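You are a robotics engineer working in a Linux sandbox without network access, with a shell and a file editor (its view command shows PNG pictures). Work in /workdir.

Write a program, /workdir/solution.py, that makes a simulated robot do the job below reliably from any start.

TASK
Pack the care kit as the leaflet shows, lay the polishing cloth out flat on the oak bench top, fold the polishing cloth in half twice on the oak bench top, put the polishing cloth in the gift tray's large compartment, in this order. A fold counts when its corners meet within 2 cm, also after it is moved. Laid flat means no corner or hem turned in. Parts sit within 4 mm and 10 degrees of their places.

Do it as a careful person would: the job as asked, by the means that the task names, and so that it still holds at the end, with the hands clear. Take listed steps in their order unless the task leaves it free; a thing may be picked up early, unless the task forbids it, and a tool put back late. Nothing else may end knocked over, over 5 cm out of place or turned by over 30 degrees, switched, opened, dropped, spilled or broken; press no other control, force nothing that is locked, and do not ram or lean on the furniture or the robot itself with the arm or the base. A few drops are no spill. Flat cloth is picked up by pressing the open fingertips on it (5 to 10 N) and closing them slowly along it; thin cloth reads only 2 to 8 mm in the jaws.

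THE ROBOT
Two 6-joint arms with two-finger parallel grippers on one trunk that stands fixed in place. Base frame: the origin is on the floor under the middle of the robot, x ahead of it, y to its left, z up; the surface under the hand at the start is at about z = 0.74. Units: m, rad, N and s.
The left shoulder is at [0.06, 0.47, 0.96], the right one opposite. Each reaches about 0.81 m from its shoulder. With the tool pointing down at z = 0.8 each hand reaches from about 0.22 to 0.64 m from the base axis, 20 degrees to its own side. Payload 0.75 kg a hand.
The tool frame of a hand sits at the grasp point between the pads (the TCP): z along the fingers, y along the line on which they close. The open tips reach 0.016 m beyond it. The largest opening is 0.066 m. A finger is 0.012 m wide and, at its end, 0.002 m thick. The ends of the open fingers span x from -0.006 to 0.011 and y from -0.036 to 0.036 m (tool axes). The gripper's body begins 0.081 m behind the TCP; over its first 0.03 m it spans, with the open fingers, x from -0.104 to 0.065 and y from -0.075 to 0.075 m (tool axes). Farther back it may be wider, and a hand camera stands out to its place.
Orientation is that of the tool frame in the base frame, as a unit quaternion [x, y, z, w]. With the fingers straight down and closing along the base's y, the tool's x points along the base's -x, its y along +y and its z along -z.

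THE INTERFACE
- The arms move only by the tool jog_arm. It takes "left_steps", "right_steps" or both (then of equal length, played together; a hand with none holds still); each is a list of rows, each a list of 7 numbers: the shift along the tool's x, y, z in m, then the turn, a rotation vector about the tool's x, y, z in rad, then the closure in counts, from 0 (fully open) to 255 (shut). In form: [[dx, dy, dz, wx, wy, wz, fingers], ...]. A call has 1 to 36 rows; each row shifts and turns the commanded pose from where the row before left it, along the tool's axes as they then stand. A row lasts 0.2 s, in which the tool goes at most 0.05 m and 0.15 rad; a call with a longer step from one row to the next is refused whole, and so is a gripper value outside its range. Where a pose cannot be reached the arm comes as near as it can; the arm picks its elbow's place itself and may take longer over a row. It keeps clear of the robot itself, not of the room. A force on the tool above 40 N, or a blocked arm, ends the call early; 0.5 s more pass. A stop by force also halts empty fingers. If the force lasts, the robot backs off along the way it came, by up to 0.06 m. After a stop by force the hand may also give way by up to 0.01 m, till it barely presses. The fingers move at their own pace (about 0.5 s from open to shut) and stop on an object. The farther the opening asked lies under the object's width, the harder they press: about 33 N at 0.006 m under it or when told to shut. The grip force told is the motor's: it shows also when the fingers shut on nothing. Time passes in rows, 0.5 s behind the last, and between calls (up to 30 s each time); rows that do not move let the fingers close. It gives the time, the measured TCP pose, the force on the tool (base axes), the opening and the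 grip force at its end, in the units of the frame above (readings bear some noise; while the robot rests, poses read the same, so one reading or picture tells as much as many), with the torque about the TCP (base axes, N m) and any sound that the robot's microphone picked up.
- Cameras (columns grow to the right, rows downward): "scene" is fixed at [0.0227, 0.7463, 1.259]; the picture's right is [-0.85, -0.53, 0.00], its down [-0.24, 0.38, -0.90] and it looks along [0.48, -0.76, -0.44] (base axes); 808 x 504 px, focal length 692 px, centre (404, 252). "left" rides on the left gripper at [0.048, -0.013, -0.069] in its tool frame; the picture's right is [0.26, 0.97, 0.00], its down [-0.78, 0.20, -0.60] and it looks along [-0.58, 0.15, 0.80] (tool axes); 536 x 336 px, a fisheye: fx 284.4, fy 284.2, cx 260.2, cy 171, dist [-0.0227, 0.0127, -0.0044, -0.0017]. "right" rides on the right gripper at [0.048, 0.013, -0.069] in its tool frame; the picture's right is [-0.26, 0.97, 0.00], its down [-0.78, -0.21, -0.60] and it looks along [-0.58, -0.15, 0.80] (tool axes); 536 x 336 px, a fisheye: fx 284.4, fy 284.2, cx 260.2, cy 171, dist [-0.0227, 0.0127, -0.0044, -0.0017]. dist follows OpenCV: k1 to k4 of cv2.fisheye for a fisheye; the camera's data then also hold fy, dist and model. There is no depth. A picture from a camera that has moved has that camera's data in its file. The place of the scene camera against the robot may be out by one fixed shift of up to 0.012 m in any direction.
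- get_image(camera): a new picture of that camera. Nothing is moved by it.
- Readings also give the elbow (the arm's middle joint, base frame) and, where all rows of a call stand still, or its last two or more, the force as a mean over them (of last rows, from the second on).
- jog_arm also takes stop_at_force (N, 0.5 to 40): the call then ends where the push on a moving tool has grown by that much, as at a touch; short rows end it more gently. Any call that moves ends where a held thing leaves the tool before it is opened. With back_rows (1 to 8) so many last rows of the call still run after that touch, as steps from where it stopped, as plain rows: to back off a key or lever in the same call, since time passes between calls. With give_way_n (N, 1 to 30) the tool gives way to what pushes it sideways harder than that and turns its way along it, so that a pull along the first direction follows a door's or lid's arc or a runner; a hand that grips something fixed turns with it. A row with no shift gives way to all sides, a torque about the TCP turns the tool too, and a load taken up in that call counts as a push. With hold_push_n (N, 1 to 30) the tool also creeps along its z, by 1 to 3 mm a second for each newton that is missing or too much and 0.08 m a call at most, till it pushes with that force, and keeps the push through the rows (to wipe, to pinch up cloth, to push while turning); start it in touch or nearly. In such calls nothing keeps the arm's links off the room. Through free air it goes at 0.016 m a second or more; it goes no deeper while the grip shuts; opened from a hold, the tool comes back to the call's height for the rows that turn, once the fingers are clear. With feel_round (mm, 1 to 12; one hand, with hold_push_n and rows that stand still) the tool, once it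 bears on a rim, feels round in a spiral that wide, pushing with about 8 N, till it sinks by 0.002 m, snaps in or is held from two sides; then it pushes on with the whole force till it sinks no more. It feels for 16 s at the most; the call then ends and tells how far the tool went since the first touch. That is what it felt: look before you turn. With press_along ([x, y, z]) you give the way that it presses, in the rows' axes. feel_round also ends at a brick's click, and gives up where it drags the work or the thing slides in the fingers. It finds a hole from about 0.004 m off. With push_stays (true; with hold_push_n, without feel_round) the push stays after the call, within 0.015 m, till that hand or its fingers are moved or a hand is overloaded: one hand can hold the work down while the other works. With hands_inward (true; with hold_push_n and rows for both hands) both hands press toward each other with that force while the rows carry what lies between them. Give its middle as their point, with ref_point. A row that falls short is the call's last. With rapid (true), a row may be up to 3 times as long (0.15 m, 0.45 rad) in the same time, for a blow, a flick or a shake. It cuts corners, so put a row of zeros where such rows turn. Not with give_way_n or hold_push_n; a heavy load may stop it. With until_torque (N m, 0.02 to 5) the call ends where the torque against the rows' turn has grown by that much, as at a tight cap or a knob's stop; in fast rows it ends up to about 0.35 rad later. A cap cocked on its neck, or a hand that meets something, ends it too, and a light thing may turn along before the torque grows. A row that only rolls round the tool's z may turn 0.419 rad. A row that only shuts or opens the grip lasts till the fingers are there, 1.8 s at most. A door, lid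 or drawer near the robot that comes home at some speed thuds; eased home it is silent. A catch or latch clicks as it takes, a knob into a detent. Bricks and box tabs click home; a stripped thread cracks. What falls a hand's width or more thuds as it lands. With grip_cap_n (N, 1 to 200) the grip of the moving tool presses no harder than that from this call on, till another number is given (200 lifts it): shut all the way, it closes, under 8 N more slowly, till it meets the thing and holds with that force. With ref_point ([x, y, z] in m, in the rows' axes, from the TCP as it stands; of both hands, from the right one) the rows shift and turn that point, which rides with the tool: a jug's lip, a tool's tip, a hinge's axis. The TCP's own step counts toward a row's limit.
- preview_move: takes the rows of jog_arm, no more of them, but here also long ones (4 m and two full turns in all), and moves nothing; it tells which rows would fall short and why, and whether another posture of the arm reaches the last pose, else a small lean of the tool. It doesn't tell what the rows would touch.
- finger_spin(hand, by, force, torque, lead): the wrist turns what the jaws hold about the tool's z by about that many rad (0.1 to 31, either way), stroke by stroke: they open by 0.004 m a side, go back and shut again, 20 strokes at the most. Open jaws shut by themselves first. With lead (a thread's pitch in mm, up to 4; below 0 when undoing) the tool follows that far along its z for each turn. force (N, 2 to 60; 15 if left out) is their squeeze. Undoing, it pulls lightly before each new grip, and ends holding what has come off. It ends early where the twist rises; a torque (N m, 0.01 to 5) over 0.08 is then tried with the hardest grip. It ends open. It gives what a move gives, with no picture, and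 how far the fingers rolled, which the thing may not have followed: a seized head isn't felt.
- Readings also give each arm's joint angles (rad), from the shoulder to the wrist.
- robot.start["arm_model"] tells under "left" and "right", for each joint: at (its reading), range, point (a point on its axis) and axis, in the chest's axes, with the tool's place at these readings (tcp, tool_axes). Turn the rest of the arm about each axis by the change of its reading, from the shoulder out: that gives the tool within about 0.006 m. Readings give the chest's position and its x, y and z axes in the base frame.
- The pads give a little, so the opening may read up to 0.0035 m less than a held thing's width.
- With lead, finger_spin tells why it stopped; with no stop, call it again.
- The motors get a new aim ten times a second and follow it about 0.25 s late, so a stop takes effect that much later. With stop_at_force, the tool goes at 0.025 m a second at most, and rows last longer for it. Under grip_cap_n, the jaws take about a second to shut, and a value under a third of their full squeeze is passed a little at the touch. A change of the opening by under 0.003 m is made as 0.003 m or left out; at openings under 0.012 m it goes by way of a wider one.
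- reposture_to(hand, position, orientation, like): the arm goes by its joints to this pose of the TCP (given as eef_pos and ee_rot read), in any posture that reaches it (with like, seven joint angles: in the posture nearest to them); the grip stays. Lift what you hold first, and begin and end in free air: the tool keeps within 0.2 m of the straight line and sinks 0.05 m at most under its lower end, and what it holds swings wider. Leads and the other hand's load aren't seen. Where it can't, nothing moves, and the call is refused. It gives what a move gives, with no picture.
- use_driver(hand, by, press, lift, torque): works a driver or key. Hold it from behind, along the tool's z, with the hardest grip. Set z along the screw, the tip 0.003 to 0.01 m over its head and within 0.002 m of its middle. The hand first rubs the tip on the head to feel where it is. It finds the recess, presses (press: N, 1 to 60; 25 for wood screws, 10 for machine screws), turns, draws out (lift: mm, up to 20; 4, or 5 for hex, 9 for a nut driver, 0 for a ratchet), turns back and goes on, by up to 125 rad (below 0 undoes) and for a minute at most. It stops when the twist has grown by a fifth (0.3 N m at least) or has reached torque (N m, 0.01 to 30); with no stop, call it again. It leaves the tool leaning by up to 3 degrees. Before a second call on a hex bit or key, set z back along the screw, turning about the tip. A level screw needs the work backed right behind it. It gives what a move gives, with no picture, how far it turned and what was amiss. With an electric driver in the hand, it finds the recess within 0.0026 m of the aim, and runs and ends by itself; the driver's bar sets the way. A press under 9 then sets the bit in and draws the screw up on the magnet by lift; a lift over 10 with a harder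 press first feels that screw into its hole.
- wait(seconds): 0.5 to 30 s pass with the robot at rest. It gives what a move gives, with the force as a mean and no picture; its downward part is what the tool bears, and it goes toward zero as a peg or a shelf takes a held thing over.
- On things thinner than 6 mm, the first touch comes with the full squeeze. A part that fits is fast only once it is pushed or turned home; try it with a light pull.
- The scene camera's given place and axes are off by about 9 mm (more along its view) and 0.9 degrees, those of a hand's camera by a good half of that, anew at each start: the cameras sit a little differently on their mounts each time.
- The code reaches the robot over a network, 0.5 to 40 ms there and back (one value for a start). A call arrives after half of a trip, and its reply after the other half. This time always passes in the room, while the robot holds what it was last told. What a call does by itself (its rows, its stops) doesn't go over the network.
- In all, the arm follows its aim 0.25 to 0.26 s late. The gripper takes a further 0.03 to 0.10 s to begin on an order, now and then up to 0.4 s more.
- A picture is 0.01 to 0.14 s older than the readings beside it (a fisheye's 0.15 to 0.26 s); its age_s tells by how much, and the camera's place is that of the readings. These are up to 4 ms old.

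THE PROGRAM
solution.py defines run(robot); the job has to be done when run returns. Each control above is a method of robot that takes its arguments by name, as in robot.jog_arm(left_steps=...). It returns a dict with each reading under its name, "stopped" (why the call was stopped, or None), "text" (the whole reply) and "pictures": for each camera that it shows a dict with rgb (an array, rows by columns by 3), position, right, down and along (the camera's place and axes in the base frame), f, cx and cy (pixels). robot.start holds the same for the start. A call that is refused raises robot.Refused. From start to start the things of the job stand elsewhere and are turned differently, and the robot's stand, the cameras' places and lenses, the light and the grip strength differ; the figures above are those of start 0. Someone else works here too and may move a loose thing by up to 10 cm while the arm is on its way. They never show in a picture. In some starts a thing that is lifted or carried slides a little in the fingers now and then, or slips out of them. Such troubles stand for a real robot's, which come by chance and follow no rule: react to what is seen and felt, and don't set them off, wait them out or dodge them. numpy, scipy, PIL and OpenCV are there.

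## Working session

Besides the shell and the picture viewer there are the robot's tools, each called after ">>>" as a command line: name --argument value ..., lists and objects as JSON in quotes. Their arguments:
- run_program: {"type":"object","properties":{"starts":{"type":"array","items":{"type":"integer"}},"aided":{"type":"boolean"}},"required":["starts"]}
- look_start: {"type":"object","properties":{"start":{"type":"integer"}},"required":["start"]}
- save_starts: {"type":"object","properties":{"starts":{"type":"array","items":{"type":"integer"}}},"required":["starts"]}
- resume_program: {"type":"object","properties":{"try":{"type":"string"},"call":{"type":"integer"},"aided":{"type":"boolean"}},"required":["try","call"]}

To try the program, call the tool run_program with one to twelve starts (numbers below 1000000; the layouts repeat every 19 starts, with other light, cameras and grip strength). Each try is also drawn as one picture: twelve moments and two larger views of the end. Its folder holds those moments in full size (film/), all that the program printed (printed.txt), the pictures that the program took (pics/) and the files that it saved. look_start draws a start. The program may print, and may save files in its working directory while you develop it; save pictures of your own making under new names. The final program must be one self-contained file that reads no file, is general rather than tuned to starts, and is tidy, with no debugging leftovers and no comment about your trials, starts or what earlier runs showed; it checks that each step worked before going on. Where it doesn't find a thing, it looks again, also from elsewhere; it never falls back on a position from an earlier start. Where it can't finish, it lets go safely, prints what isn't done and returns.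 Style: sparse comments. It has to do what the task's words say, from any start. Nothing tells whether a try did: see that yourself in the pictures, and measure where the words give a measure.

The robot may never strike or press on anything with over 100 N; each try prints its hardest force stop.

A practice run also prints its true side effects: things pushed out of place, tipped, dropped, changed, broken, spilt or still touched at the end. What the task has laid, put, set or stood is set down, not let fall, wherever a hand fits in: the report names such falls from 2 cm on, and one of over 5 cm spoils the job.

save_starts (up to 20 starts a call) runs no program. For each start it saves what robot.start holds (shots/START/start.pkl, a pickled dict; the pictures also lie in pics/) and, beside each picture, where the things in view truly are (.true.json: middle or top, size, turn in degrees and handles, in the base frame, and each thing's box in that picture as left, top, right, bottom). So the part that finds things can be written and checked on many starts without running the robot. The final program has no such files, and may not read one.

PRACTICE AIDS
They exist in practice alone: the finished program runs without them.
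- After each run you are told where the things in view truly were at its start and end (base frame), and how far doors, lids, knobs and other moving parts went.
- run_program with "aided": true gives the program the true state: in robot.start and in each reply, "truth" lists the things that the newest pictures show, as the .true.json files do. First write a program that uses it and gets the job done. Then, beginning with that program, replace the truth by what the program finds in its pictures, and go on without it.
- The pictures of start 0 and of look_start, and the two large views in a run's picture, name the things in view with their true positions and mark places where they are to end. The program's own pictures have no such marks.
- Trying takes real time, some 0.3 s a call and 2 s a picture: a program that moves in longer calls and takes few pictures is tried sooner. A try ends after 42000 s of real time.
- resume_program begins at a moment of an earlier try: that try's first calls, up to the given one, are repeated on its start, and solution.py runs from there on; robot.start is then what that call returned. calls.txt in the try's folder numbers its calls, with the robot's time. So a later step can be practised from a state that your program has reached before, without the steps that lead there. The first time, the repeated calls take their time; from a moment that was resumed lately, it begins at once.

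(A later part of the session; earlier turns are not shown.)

View /workdir/tmp/m.png

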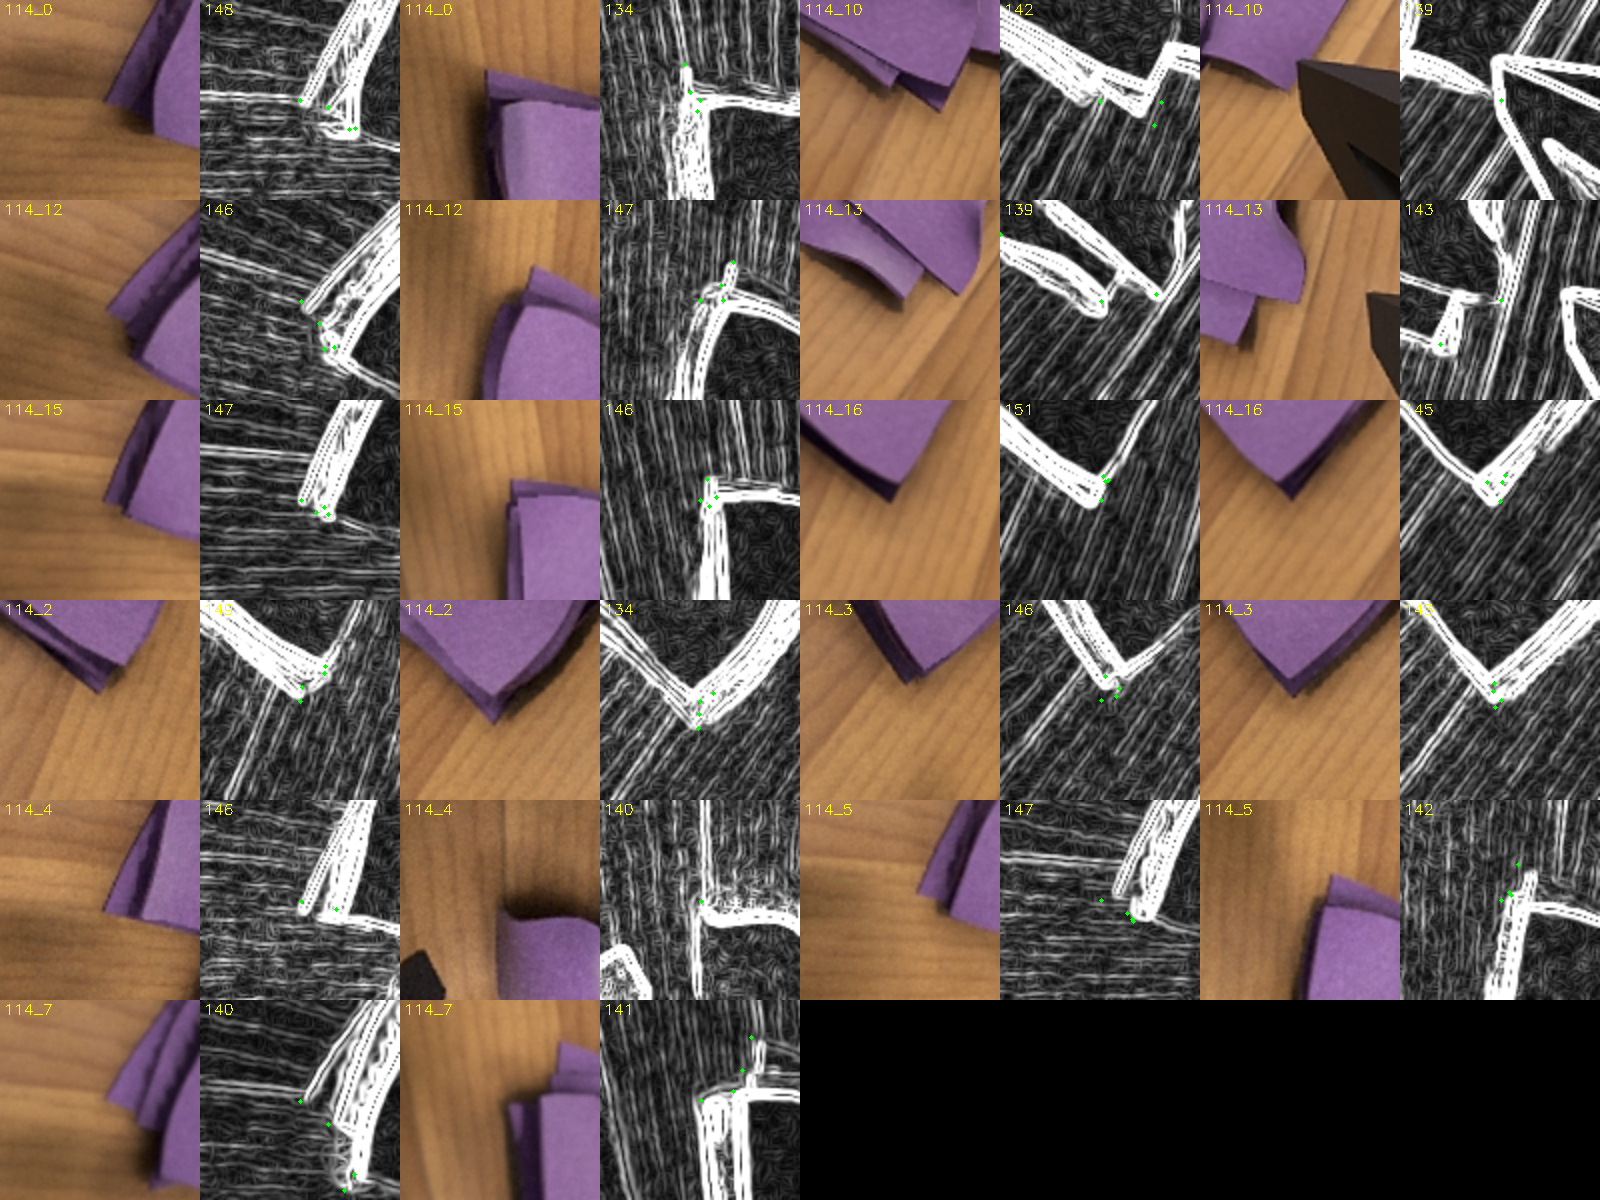

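```bash
cd /workdir; wc -l src/*.py
```

```text
   157 src/a_geom.py
   198 src/b_view.py
   168 src/c_arm.py
   157 src/d_rig.py
   202 src/e_tray.py
    90 src/f_survey.py
    94 src/g_bench.py
   179 src/h_parts.py
   340 src/i_packer.py
   178 src/k_outline.py
   441 src/l_folder.py
   201 src/m_folds.py
    55 src/n_job.py
  2460 total
```

```bash
cd /workdir; cat src/k_outline.py src/l_folder.py
```

```text
def cloth_tip(view, place, way):
    """The cloth's outermost point near a place in a close picture, or that place if the picture shows none."""
    plan = Plan(place[:2] - 0.035, place[:2] + 0.035, 0.001)
    colours, seen = plan.lay(view, BENCH_Z + 0.002)
    points = plan.xy[morph(seen & is_cloth(colours), cv2.MORPH_OPEN, 1)]
    tip = at(points[np.argmax(points @ way[:2])], 0) if len(points) else place
    return tip if norm(tip - place) < 0.02 and view.sees(at(tip + 0.004 * way, BENCH_Z)) else place


class Corner:
    """A point of the cloth's outline that may be one of its own corners."""

    def __init__(self, outline, index):
        def along(a, b):
            return outline.points[(index + np.arange(a, b, np.sign(b))) % len(outline.points)]

        def blur(a, b):
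            return sample(outline.blur, outline.PLAN.cells(along(a, b))).mean()
        self.index, self.place, self.spoke = index, outline.points[index], outline.points[index] - outline.centre
        self.legs = [unit(along(12 * s, 22 * s).mean(0) - along(2 * s, 9 * s).mean(0)) for s in (1, -1)]
        self.angle, self.blur = angle(*self.legs), blur(-5, 5) + 0.23 * max(blur(3, 25), blur(-3, -25))

    def chance(self, tail):
        """Own corners tend to be square, to lie flat, to stand far out and to trail behind."""
        odds = math.exp(1.25 * unit(self.spoke) @ tail + 16 * norm(self.spoke) - 2.5 * abs(self.angle - 1.5) - 300 * self.blur - 0.3)
        return odds / (1 + odds)


class Outline:
    """The cloth as seen from above. Where the views disagree on its edge (`blur`), it is off the bench."""
    SIDE = 0.28
    PLAN = Plan((0.1, -0.8), (1.0, 0.8), 0.002)

    def __init__(self, views, z=BENCH_Z + 0.002):
        self.z = z
        cloth, ground, seen = np.any([self.classify(view) for view in views], 0)
        self.blur = cv2.distanceTransform(morph(cloth, cv2.MORPH_CLOSE, 2).astype(np.uint8), cv2.DIST_L2, 3) * self.PLAN.cell
        self.trace(cloth & ~ground)
        self.hidden = self.PLAN.xy[morph(self.mask, cv2.MORPH_DILATE, 2) & ~seen]

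    def classify(self, view):
        colours, seen = self.PLAN.lay(view, self.z)
        seen &= np.linalg.norm(self.PLAN.xy - view.c[:2], axis=-1) < 1.6 * (view.c[2] - self.z)
        return seen & is_cloth(colours), seen & (is_wood(colours) | is_tray(colours)), seen

    def trace(self, mask):
        mask = largest(morph(morph(mask, cv2.MORPH_CLOSE, 2), cv2.MORPH_OPEN, 1))
        self.mask = ndimage.binary_fill_holes(mask)
        self.share, self.corners = self.mask.sum() * (self.PLAN.cell / self.SIDE) ** 2, []
        if self.share < 0.04:
            return
        self.centre = at(self.PLAN.xy[self.mask].mean(0), 0)
        ring = cv2.findContours(self.mask.astype(np.uint8), cv2.RETR_EXTERNAL, cv2.CHAIN_APPROX_NONE)[0][0][:, 0]
        ring = ndimage.gaussian_filter1d(self.PLAN.places(ring), 0.8, axis=0, mode="wrap")
        run = np.r_[0, np.cumsum(np.linalg.norm(np.diff(ring, axis=0), axis=1))]
        marks = np.arange(0, run[-1], self.PLAN.cell)
        self.points = np.column_stack([np.interp(marks, run, ring[:, 0]), np.interp(marks, run, ring[:, 1]), 0 * marks])
        before, after = unit(self.points - np.roll(self.points, 12, 0)), unit(np.roll(self.points, -12, 0) - self.points)
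        bend = np.arctan2(np.cross(before, after)[:, 2], (before * after).sum(1))
        bend *= np.sign(bend.sum())
        peaks = (bend > 0.65) & (bend == ndimage.maximum_filter1d(bend, 25, mode="wrap"))
        self.corners = [Corner(self, i) for i in np.flatnonzero(peaks)]

    def refresh(self, view):
        """Takes a close picture's word for what it shows; tells whether the cloth is still where it was."""
        cloth, ground, _ = self.classify(view)
        changed = (cloth & ~self.mask) | (ground & self.mask)
        self.trace(cloth | (self.mask & ~ground))
        return self.share >= 0.04 and not morph(changed, cv2.MORPH_OPEN, 9).any()

    def extreme(self, direction):
        return self.points[np.argmax(self.points @ direction)]

    def inside(self, margin):
        """Places on the cloth that keep a margin from its edge, or as much of one as there is."""
        depth = cv2.distanceTransform(self.mask.astype(np.uint8), cv2.DIST_L2, 5) * self.PLAN.cell
        places = self.PLAN.xy[depth >= min(margin, 0.7 * depth.max())]
        return np.column_stack([places, np.zeros(len(places))])

    def covers(self, place):
        return sample(self.mask.astype(np.float32), self.PLAN.cells(place)) > 0.5

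    def overlap(self, thing):
        return self.mask[self.PLAN.fill(thing.footprint())].mean()

    def hem(self, place, outward):
        """Where the cloth ends on the line through a place."""
        line = at(place, 0) + np.arange(-0.08, 0.08, 0.001)[:, None] * outward
        inside = self.covers(line)
        if not inside.any():
            raise Trouble("the cloth's hem is not where it was")
        return line[inside][-1]

    def corner(self, a, b):
        """Where the edges that face two directions meet."""
        tip = self.extreme(a + b)
        return self.hem(tip - 0.025 * b, a) @ a * a + self.hem(tip - 0.025 * a, b) @ b * b

    def beside(self, corner, offset):
        """The place at an offset from a corner that may have slid a little since it was seen."""
        alike = [c for c in self.corners if norm(c.place - corner.place) < 0.03 and abs(c.angle - corner.angle) < 0.5]
        return min(alike, key=lambda c: norm(c.place - corner.place), default=corner).place + offset

    def is_hem(self, a, b):
        """Whether one whole hem runs straight between two corners."""
        across, (i, j) = np.cross(UP, unit(b.place - a.place)), sorted((a.index, b.index))
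        off = np.abs((self.points - a.place) @ across)
        bulge = min(off[i:j].max(), np.r_[off[j:], off[:i]].max())
        return bulge < 0.025 and 0.19 < norm(b.place - a.place) < 0.295 and min(a.angle, b.angle) > 0.75

    def straight_edge(self, corners):
        """A place well along the longest straight edge that leaves one of the corners, and the way inward there."""
        def run(index, sense):
            line = self.points[(index + sense * np.arange(3, 76)) % len(self.points)]
            count = max(n for n in range(1, len(line)) if np.abs(np.cross(line[:n] - line[0], unit(line[n] - line[0]))).max() < 0.004)
            return line[:count + 1]
        line = max((run(k, sense) for k in [c.index for c in corners] or [0] for sense in (1, -1)), key=len)
        inward = np.cross(UP, unit(line[-1] - line[0]))
        return line[-len(line) // 8], inward * np.sign(inward @ (self.centre - line[-1]))

    def yaw(self):
        return wrap(4 * math.radians(cv2.minAreaRect((self.points[:, :2] * 1000).astype(np.float32))[2])) / 4

    def square(self):
        """The corners that the cloth would have if it lay quite flat."""
        middle, _, degrees = cv2.minAreaRect((self.points[:, :2] * 1000).astype(np.float32))
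        return np.array([at(corner, 0) for corner in rectangle(np.array(middle) / 1000, math.radians(degrees), self.SIDE / 2)])

    def misses(self, places):
        outside = cv2.distanceTransform((~self.mask).astype(np.uint8), cv2.DIST_L2, 5) * self.PLAN.cell
        return sample(outside, self.PLAN.cells(places))

    def shortfall(self):
        """How far the cloth falls short of a full square at worst, and toward which side."""
        rim = np.linspace(self.square(), np.roll(self.square(), 1, 0), 12, endpoint=False).reshape(-1, 3)
        misses = self.misses(rim)
        return misses.max(), unit(rim[np.argmax(misses)] - self.centre)

    def curled(self):
        """Those corners of the full square at which the cloth falls short or stands up."""
        def blur(corner):
            return sample(self.blur, self.PLAN.cells(self.points[np.argsort(np.linalg.norm(self.points - corner, axis=1))[:20]])).max()
        return [corner for corner in self.square() if self.misses(corner) > 0.0145 or blur(corner) > 0.005]

    def flat(self):
        square = sum(c.angle < 1.95 for c in self.corners) == len(self.corners) == 4
        return square and self.share > 0.915 and self.shortfall()[0] < 0.02

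    def folded(self, times, slack=0.0):
        """Whether the cloth has the size that one or two even folds give it."""
        sides = np.sort(cv2.minAreaRect((self.points[:, :2] * 1000).astype(np.float32))[1]) / 1000
        usual = (0.145, 0.283) if times == 1 else (0.146, 0.155)
        return np.abs(sides - usual).max() < 0.016 + 0.003 * times + slack and abs(self.share * 2 ** times - 0.98) < 0.14 + 10 * slack

    def slide(self, views, outward, depth, farthest):
        """Finds how the cloth's end toward `outward` has slid inward; gives the map from old places to new."""
        end = self.points @ outward > self.extreme(outward) @ outward - depth
        normal = np.cross(UP, unit(np.roll(self.points, -3, 0) - np.roll(self.points, 3, 0)))[end][::2]
        points = self.points[end][::2]
        normal *= np.sign(((points - self.centre) * normal).sum())
        cloth, ground, _ = np.any([self.classify(view) for view in views], 0)
        field, middle = cv2.GaussianBlur(np.where(ground, -1, cloth).astype(np.float32), (0, 0), 2), points.mean(0)

        def fit(turn, shifts):
            inner, outer = (sample(field, self.PLAN.cells((points + s * normal - middle) @ rz(turn).T + middle + shifts[:, None]))
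                            for s in (-0.003, 0.005))
            scores = (np.minimum(inner, -outer).clip(0) + inner.clip(None, 0)).sum(1)
            return scores.max(), turn, shifts[np.argmax(scores)]
        turn, shift = 0.0, -farthest / 2 * outward
        for along, aside, sway, step in ((farthest / 2, 0.06, 0.4, 0.004), (0.005, 0.005, 0.035, 0.001)):
            shifts = np.array([shift + a * outward + b * np.cross(UP, outward)
                               for a in np.arange(-along, along, step) for b in np.arange(-aside, aside, step)])
            score, turn, shift = max(fit(turn + t, shifts) for t in np.arange(-sway, sway, 7 * step))
        if score < 6:
            raise Trouble("the cloth's far hem is out of sight")
        return lambda p: rz(turn) @ (p - middle) + middle + shift


class Hands:
    """The ways in which the hands take hold of cloth."""

    def __init__(self, rig):
        self.rig = rig

    def stances(self, arm, places, yaws, opening, give=0.0, floor=0.0, twist=0.0):
        """Orientations, the best first, with which both fingertips can stand on the bench at the places."""
        options = [(0.5 * k + 1.5 * abs(turn) + abs(lean), yaw + turn, lean) for k, yaw in enumerate(yaws)
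                   for turn in np.arange(-give, give + 0.01, 0.2) for lean in np.arange(-0.6, 0.91, 0.1)]
        for _, yaw, lean in sorted(options):
            R = downward(yaw, lean)
            poses = [tip_pose(place, floor + height, R @ rz(-k * twist)) for k, place in enumerate(places)
                     for height in (0.0, 0.03, 0.065)]
            joints = [arm.solve(*pose, 0.008) for pose in poses]
            if all(q is not None and q[4] > 0.12 for q in joints) and all(
                    self.rig.hand_gap(pose, opening, touch=("bench",)) > 0.007 for pose in poses):
                yield R

    def stance(self, *args, **options):
        for found in self.stances(*args, **options):
            return found
        raise Trouble("the hand has no room at the cloth")

    def side_by_side(self, holds, opening, give):
        """Brings both hands over their places, as upright and as near to their yaws as leaves room between them."""
        def options(arm):
            place, yaw = holds[arm]
            return [(norm(rotvec(downward(yaw).T @ R) * (1, 1, 2)) ** 2, R, [arm.solve(*tip_pose(place, h, R)) for h in (0, 0.065)])
                    for R in self.stances(arm, [place], [yaw], opening, give)]
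        first, second = holds
        for a, b in sorted(itertools.product(options(first), options(second)), key=lambda pair: pair[0][0] + pair[1][0]):
            if all(self.rig.apart(first, p, q) > 0.016 for p, q in itertools.product(a[2], b[2])):
                facing = {first: a[1], second: b[1]}
                self.rig.park(second)
                for arm, R in facing.items():
                    self.hover(arm, holds[arm][0], R, 0.05, alone=False)
                return facing
        raise Trouble("the hands have no room side by side")

    def hover(self, arm, place, R, opening=OPEN, floor=0.0, alone=True):
        self.rig.go(arm, arm.solve(*tip_pose(place, floor + 0.065, R)), opening, alone=alone, still=1)

    def touch(self, arm, place, R, opening, floor=0.0):
        self.rig.move({arm: [tip_pose(place, floor + h, R) for h in (0.05, 0.016)]}, 0.08, opening=opening, trust=1)
        self.rig.move({arm: [tip_pose(place, floor + 0.003, R)]}, 0.04, trust=0)

    def recheck(self, arm, outline):
        if not outline.refresh(self.rig.look(arm)):
            raise Trouble("the cloth has moved")

    @staticmethod
    def rows(arm, steps):
        rows = [arm.row(q, opening) for pose, opening in steps for q in [arm.solve(*pose)] if q is not None]
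        if not rows:
            raise Trouble("a pose is out of reach")
        return rows

    def press(self, arm, steps, force):
        """Runs steps of pose and opening while the fingertips bear on the bench."""
        self.rig.push(arm, self.rows(arm, steps), force)

    def gather(self, arm, drift=0 * UP, force=5):
        """Shuts the fingers along the bench, the one toward `drift` staying put."""
        (p, R), opening = arm.aim(), arm.opening
        widths = [opening] * 2 + list(np.linspace(opening, 0, 2 + round(opening / 0.0055))) + [0, 0]
        self.press(arm, [((p + drift * (opening - width) / 2, R), width) for width in widths], force)
        arm.opening = 0.0

    def pinch(self, arm, drift=0 * UP, force=5):
        """Gathers cloth between the fingers and tries the hold with a short lift."""
        self.gather(arm, drift, force)
        with contextlib.suppress(Stopped):
            self.lift(arm, rise=0.018, still=2)
            return self.holds(arm)
        return False

    @staticmethod
    def holds(arm):
        return arm.opening == 0 and 0.0009 < arm.width < 0.025

    def let_go(self, *arms, opening=0.04, rise=0.07):
        self.rig.grip(arms, opening, 3)
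        self.lift(*arms, rise=rise)

    def lift(self, *arms, rise=0.07, **options):
        poses = {arm: (arm.aim()[0] + rise * UP, arm.aim()[1]) for arm in arms}
        self.rig.move({arm: [(p, arm.leaning(p, R, 0.004))] for arm, (p, R) in poses.items()}, 0.12, **options)

    @staticmethod
    def over(arm, place, height, R):
        return tip_pose(place, height, arm.leaning(at(place, BENCH_Z + TIP + height), R))

    def smooth(self, arm, corner, way):
        """Brushes out over a corner that stands up or is turned in, and presses it down."""
        start, end = corner - 0.06 * way, corner - 0.014 * way
        R = self.stance(arm, [start, end], [bearing(way) + k * math.pi / 2 for k in (0, 2, 1, 3)], 0.012, 0.4)
< truncated lines 278-390 >
...ngs below it.
        path = ((0.06, 0.13, 0.4), (0.135, 0.14, 0.4), (0.24, 0.11, 0.5), (0.405, 0.1, 0.65), (0.405, 0.08, 0.65),
                (0.385, 0.06, 0.65), (0.36, 0.035, 0.6))
        for depth in (0.06, 0.05, 0.04):
            self.hover(arm, middle + depth * leave, R, 0.04, 0.03)
            self.touch(arm, middle + depth * leave, R, 0.04, 0.007)
            if self.pinch(arm):
                self.last_seen, self.tail = middle + 0.3 * leave, -2 * leave
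                self.rig.move({arm: [self.over(arm, middle + far * leave, height, downward(bearing(leave), lean))
                                     for far, height, lean in path]}, 0.1)
                self.let_go(arm, rise=0.09)
                return self.see_basket()
            self.let_go(arm)
        raise Trouble("the cloth cannot be pinched in the basket")

    def turn(self, outline, to, by):
        """Slides and turns the cloth under the open fingertips."""
        arm, yaw = self.main, bearing(outline.centre - self.main.chain.shoulder) - by / 2
        self.hover(arm, outline.centre, downward(yaw))
        self.touch(arm, outline.centre, downward(yaw), OPEN)
        count = int(max(abs(by) / 0.09, norm(to - outline.centre) / 0.012)) + 3
        self.press(arm, [(tip_pose(outline.centre + t * (to - outline.centre), 0.003, downward(yaw + t * by)), OPEN)
                         for t in np.r_[0, np.linspace(0, 1, count), 1]], 3)
        self.lift(arm)
        self.last_seen, self.tail = to, rz(0.8 * by) @ self.tail

    def take_middle(self, place):
        """Pinches the cloth with both fingers on it, at a place or as near to it as there is room."""
        arm, yaw, floor = self.main, -self.side * math.pi / 2, self.floor(place)
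        for step, way in itertools.product((0.0, 0.015, 0.03), np.arange(4) * math.pi / 2):
            for R in self.stances(arm, [place + step * heading(way)], [yaw, 0.0], 0.04, 0.8, floor):
                self.hover(arm, place + step * heading(way), R, 0.04, 0.03)
                self.touch(arm, place + step * heading(way), R, 0.04, floor + 0.002)
                if self.pinch(arm):
                    return
                raise Trouble("the cloth cannot be pinched")
        raise Trouble("the hand has no room at the cloth")

    def make_way(self, poses):
        """Moves the helping hand, with its hold on the cloth, as little as leaves the other one room for some poses."""
        arm, rig, joints = self.helper, self.rig, [self.main.solve(*pose) for pose in poses]

        def clear(q):
            return min(rig.apart(arm, q, other) for other in joints) > 0.02 and norm(arm.pose(q)[0] - poses[0][0]) > 0.11
        if clear(arm.goal):
            return
        options = itertools.product(np.arange(0, 0.15, 0.02), (0.03, 0.05, 0.07, 0.1), (0.4, 0.7, 1.0))
        for aside, height, lean in sorted(options, key=lambda o: math.hypot(o[0], o[1]) + 0.02 * o[2]):
            R = rot(np.cross(self.out, UP) * lean) @ arm.upright()
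            path = [(arm.aim()[0] + 0.025 * UP, arm.aim()[1]), self.over(arm, arm.tips() - aside * self.out, height, R)]
            track = arm.track([(p, arm.leaning(p, R, 0.004)) for p, R in path], pieces=6)
            if track and clear(track[-1]) and all(q[4] > 0.1 and rig.arm_gap(arm, q) > 0.015 for q in track[5:]):
                return rig.follow({arm: track}, 0.1)
        raise Trouble("the hands have no room side by side")

    def take_hem(self, arm, outline, place, inward, yaw, least=0.022, alone=True):
        """Pinches a hem with one finger on the cloth and one beside it; `place()` finds the spot in the outline."""
        def middle():
            return outline.hem(place(), -inward) + (bite - opening / 2) * inward
        for bite in least + np.array([0, 0.002, 0.005, 0.009, 0.014]):
            opening = bite + 0.007
            R = rot(np.cross(inward, UP) * 0.03) @ self.stance(arm, [middle()], [yaw], opening, 0.2)
            if not alone:
                self.make_way([tip_pose(middle(), height, R) for height in (0.0, 0.03, 0.065)])
            self.hover(arm, middle(), R, 0.05, alone=alone)
            if not outline.refresh(self.rig.look(arm)) and alone:
                raise Trouble("the cloth has moved")
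            self.touch(arm, middle(), R, opening)
            if self.pinch(arm, inward):
                return
            self.let_go(arm, opening=0.02, rise=0.03)
        raise Trouble("the cloth's hem cannot be pinched")

    def trail(self):
        """Lets the cloth hang from one hand and draws it out along the bench, away from the robot."""
        arm, start, end = self.main, self.spot(0.04, 0.12), self.spot(0.34, 0.22)
        here, R = arm.tips(), downward(bearing(end - start) - self.side * math.pi / 2)
        self.rig.move({arm: [self.over(arm, here, 0.2, arm.aim()[1]), self.over(arm, here, 0.42, arm.upright())]}, 0.18)
        self.rig.follow({arm: [arm.solve(*self.over(arm, start, 0.4, R))]}, 0.15, still=3)
        self.rig.move({arm: [self.over(arm, start + (end - start) * share, height, R)
                             for share, height in ((0, 0.28), (0.75, 0.06), (1, 0.035), (1, 0.012))]}, 0.15)
        self.let_go(arm)
        self.last_seen, self.tail = end + 0.14 * unit(start - end), unit(start - end)

    def lay(self, width):
        """Lets the cloth hang between both hands and draws it onto the bench toward the robot."""
        a, b = (at(arm.tips(), 0) for arm in (self.helper, self.main))
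        reach = max(x for x in np.arange(0, 0.33, 0.005) if norm(self.spot(x, 0.07) - at(self.helper.chain.shoulder, 0)) < 0.745)
        far, near = self.spot(reach, 0.07 + width / 2), self.spot(max(-0.025, reach - 0.3), 0.09 + width / 2)
        turn, up, down = wrap(bearing(self.out) - bearing(b - a)), {}, {}
        for arm, sign in ((self.helper, -1), (self.main, 1)):
            def pose(place, height, share=1.0, lean=0.0):
                spin = np.clip(turn, arm.goal[5] - 2.4, arm.goal[5] + 2.4)
                R = rot(np.cross(UP, sign * unit(b - a)) * 0.2) @ arm.upright()
                return self.over(arm, place, height, ry(lean) @ rz(share * spin) @ blend(arm.aim()[1], R, min(1.0, 2 * share)))
            up[arm] = []
            for t in np.linspace(0, 1, 6):
                half = sign * (t * width + (1 - t) * max(norm(b - a), 0.16)) / 2 * heading(bearing(b - a) + t * turn)
                middle = a + unit(b - a) * max(norm(b - a), 0.16) / 2
                up[arm].append(pose((1 - t) * middle + t * (far - 0.1 * self.AHEAD) + half, min(0.32, 0.1 + 0.7 * t), t))
            up[arm].append(pose(far + half, 0.3))
            down[arm] = [pose(far + (near - far) * share + half, height, 1, 0.2 * lean) for share, height, lean in
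                         ((0, 0.255, 0), (0.36, 0.15, 0), (0.72, 0.05, 0.7), (1, 0.03, 1), (1, 0.01, 1))]
        self.rig.move(up, 0.15, still=3)
        self.rig.move(down, 0.15)
        self.let_go(*down, opening=0.03)
        self.last_seen, self.tail = near + 0.12 * self.AHEAD, -self.AHEAD
        outline = self.see()
        self.tow(outline, outline.centre + (self.spot(0.36, 0) - outline.extreme(self.AHEAD)) @ self.AHEAD * self.AHEAD, -outline.yaw())

    def tow(self, outline, to, by=0.0):
        """Slides the cloth's middle to a place, pulling where the cloth swings round by about the angle wanted."""
        way, length = unit(to - outline.centre), norm(to - outline.centre)
        arms = outline.inside(0.035) - outline.centre
        arms = arms[arms @ way > 0.45 * (arms @ way).max()]
        radii, before = np.linalg.norm(arms, axis=1), np.arctan2(np.cross(way, arms)[:, 2], arms @ way)
        turns = 2 * np.arctan(np.tan(before / 2) * np.exp(-length * radii / (radii ** 2 + 0.013 * outline.share))) - before
        best = np.argmin(np.abs(turns - by) - 1.5 * arms @ way)
        self.drag(self.main, outline.centre + arms[best], to + rz(turns[best]) @ arms[best], turns[best])
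        self.last_seen, self.tail = to, rz(turns[best]) @ self.tail

    def clear_place(self, outline, to, by=0.0):
        """The nearest place for the cloth's middle that keeps it on the bench and off the tray when turned."""
        points = to + np.vstack([(outline.points - outline.centre) @ rz(t * by).T for t in (0.5, 0.75, 1)]) - self.origin
        return to + max(0.0, 0.002 - (points @ self.AHEAD).min()) * self.AHEAD + max(0.0, 0.02 - (points @ self.out).min()) * self.out

    def unroll(self, outline):
        """Draws the cloth away from where it falls short, which rolls out what is tucked under it."""
        ahead, aside = outline.shortfall()[1] @ np.column_stack([self.AHEAD, self.out])
        legs = [self.spot(0.185 - 0.04 * np.sign(ahead), 0.41), self.home + 0.005 * self.AHEAD]
        if aside > 0:
            legs = [self.spot(0.185 + 0.03 * np.sign(ahead), 0.41), self.spot(0.195 - 0.03 * np.sign(ahead), 0.19)]
        self.tow(outline, legs[0], -outline.yaw())
        outline = self.see()
        self.tow(outline, self.clear_place(outline, legs[1], -outline.yaw()), -outline.yaw())

    def grips(self, outline):
        """The two corners, the helping hand's first, that most likely end one hem; None if there are no such."""
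        def chance(pair):
            return pair[0].chance(self.tail) * pair[1].chance(self.tail) * (1 + outline.is_hem(*pair))
        pair = max((p for p in itertools.combinations(outline.corners, 2)
                    if 0.08 < norm(p[0].place - p[1].place) < 0.295 and chance(p) > 0.3), key=chance, default=None)
        return pair[::-1] if pair and np.cross(pair[0].spoke, pair[1].spoke)[2] * self.side > 0 else pair

    def open_out(self, outline):
        """Hangs the cloth from the best hold that its outline offers, and lays it down again."""
        for k in range(8):
            pair = self.grips(outline)
            if pair is None:
                break
            first, second = pair
            self.tail = 2 * unit(first.spoke + second.spoke)
            ahead, aside = (first.place - self.origin) @ np.column_stack([self.AHEAD, self.out])
            by = wrap(bearing(self.out + 0.25 * self.AHEAD) - bearing(second.place - first.place))
            if 0.005 < ahead < 0.11 + 0.01 * k and 0.015 < aside < 0.085 + 0.01 * k and abs(by) < 0.45:
                return self.lay(self.take_pair(outline, first, second))
            by *= abs(by) > 0.35
            if outline.share > 0.62 and by:
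                there = self.spot(0.19, 0.4 if (outline.centre - self.origin) @ self.out < 0.3 else 0.19)
                self.tow(outline, self.clear_place(outline, there, np.clip(by, -0.7, 0.7)), by)
            else:
                self.turn(outline, self.clear_place(outline, self.spot(0.05, 0.06) - rz(by) @ first.spoke, by), 1.1 * by)
            outline = self.see()
        place, inward = outline.straight_edge(sorted(outline.corners, key=lambda c: -c.chance(self.tail))[:2])
        self.take_hem(self.main, outline, lambda: place, inward, wrap(2 * bearing(inward) + math.pi) / 2, least=0.031)
        return self.trail()

    def take_pair(self, outline, first, second):
        """Takes a hem at both its corners; gives how far apart the hands may go."""
        width = np.clip(norm(second.place - first.place) + 0.015, 0.23, 0.268) if outline.is_hem(first, second) else 0.268
        for arm, corner, other in ((self.helper, first, second), (self.main, second, first)):
            toward, inset = unit(other.place - corner.place), 0.02 if corner.angle > 1.25 else 0.028
            along = unit(max(corner.legs, key=lambda leg: leg @ toward) + 0.4 * toward)
            inward = np.cross(along, UP) * np.sign(np.cross(along, UP) @ sum(corner.legs))
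            place = functools.partial(outline.beside, corner, inset * along)
            self.take_hem(arm, outline, place, inward, bearing(along), alone=arm is self.helper)
            width -= inset
        return width

    def spread(self):
        """Works the cloth until it lies flat, squarely in front of both hands."""
        parked, unrolled, smoothed, failures = Basket(self.spot(0.47, 0.45), 0.0), 0.0, 0, 0
        while self.rig.clock < self.deadline:
            outline = self.see()
            try:
                if outline.covers(self.basket.place) or outline.overlap(self.basket) > 0.5:
                    self.draw_out()
                elif failures % 3 == 2 or max(outline.overlap(self.basket), outline.overlap(self.tray)) > 0.02:
                    self.take_middle((outline.extreme(heading(failures)) + outline.centre) / 2)
                    self.trail()
                elif norm(self.basket.place - parked.place) > 0.05:
                    self.move_basket(parked)
                elif (outline.extreme(-self.AHEAD) - self.origin) @ self.AHEAD < -0.004:
                    self.tow(outline, self.clear_place(outline, self.home) + 0.015 * self.AHEAD)
                elif outline.share > 0.88 and outline.curled() and smoothed < 2 - outline.flat():
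                    smoothed += 1
                    for corner in outline.curled():
                        self.smooth(self.main, corner, unit(corner - outline.centre))
                elif outline.flat():
                    if norm(self.home - outline.centre - 0.12 * self.side * outline.yaw() * self.AHEAD) < 0.014 and abs(outline.yaw()) < 0.1:
                        return outline
                    if abs(outline.yaw()) > 0.3:
                        self.unroll(outline)
                    else:
                        (self.tow if norm(self.home - outline.centre) > 0.04 else self.turn)(outline, self.home, -outline.yaw())
                elif outline.share > max(0.65, unrolled + 0.02):
                    unrolled, smoothed = outline.share, min(smoothed, 1)
                    self.unroll(outline)
                else:
                    unrolled, smoothed = 0.0, 0
                    self.open_out(outline)
                failures = 0
            except Trouble:
                failures += 1
                self.recover()
        raise Trouble("the cloth does not lie flat")

    def recover(self):
        """Sets down whatever of the cloth the hands hold and raises them."""
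        for arm in (self.helper, self.main):
            with contextlib.suppress(Trouble):
                holders = [a for a in self.rig.arms if self.holds(a)]
                if holders == [arm] and arm.tips()[2] > BENCH_Z + 0.025:
                    self.rig.park(self.rig.other(arm))
                    self.trail() if arm is self.main else self.rig.move(
                        {arm: [self.over(arm, self.spot(0.13, 0.09), height, arm.upright())
                               for height in (max(0.06, arm.tips()[2] - BENCH_Z - 0.05), 0.012)]}, 0.12)
            with contextlib.suppress(Trouble):
                if arm.opening == 0 or arm.tips()[2] < BENCH_Z + 0.05:
                    self.let_go(arm, opening=0.03)
```

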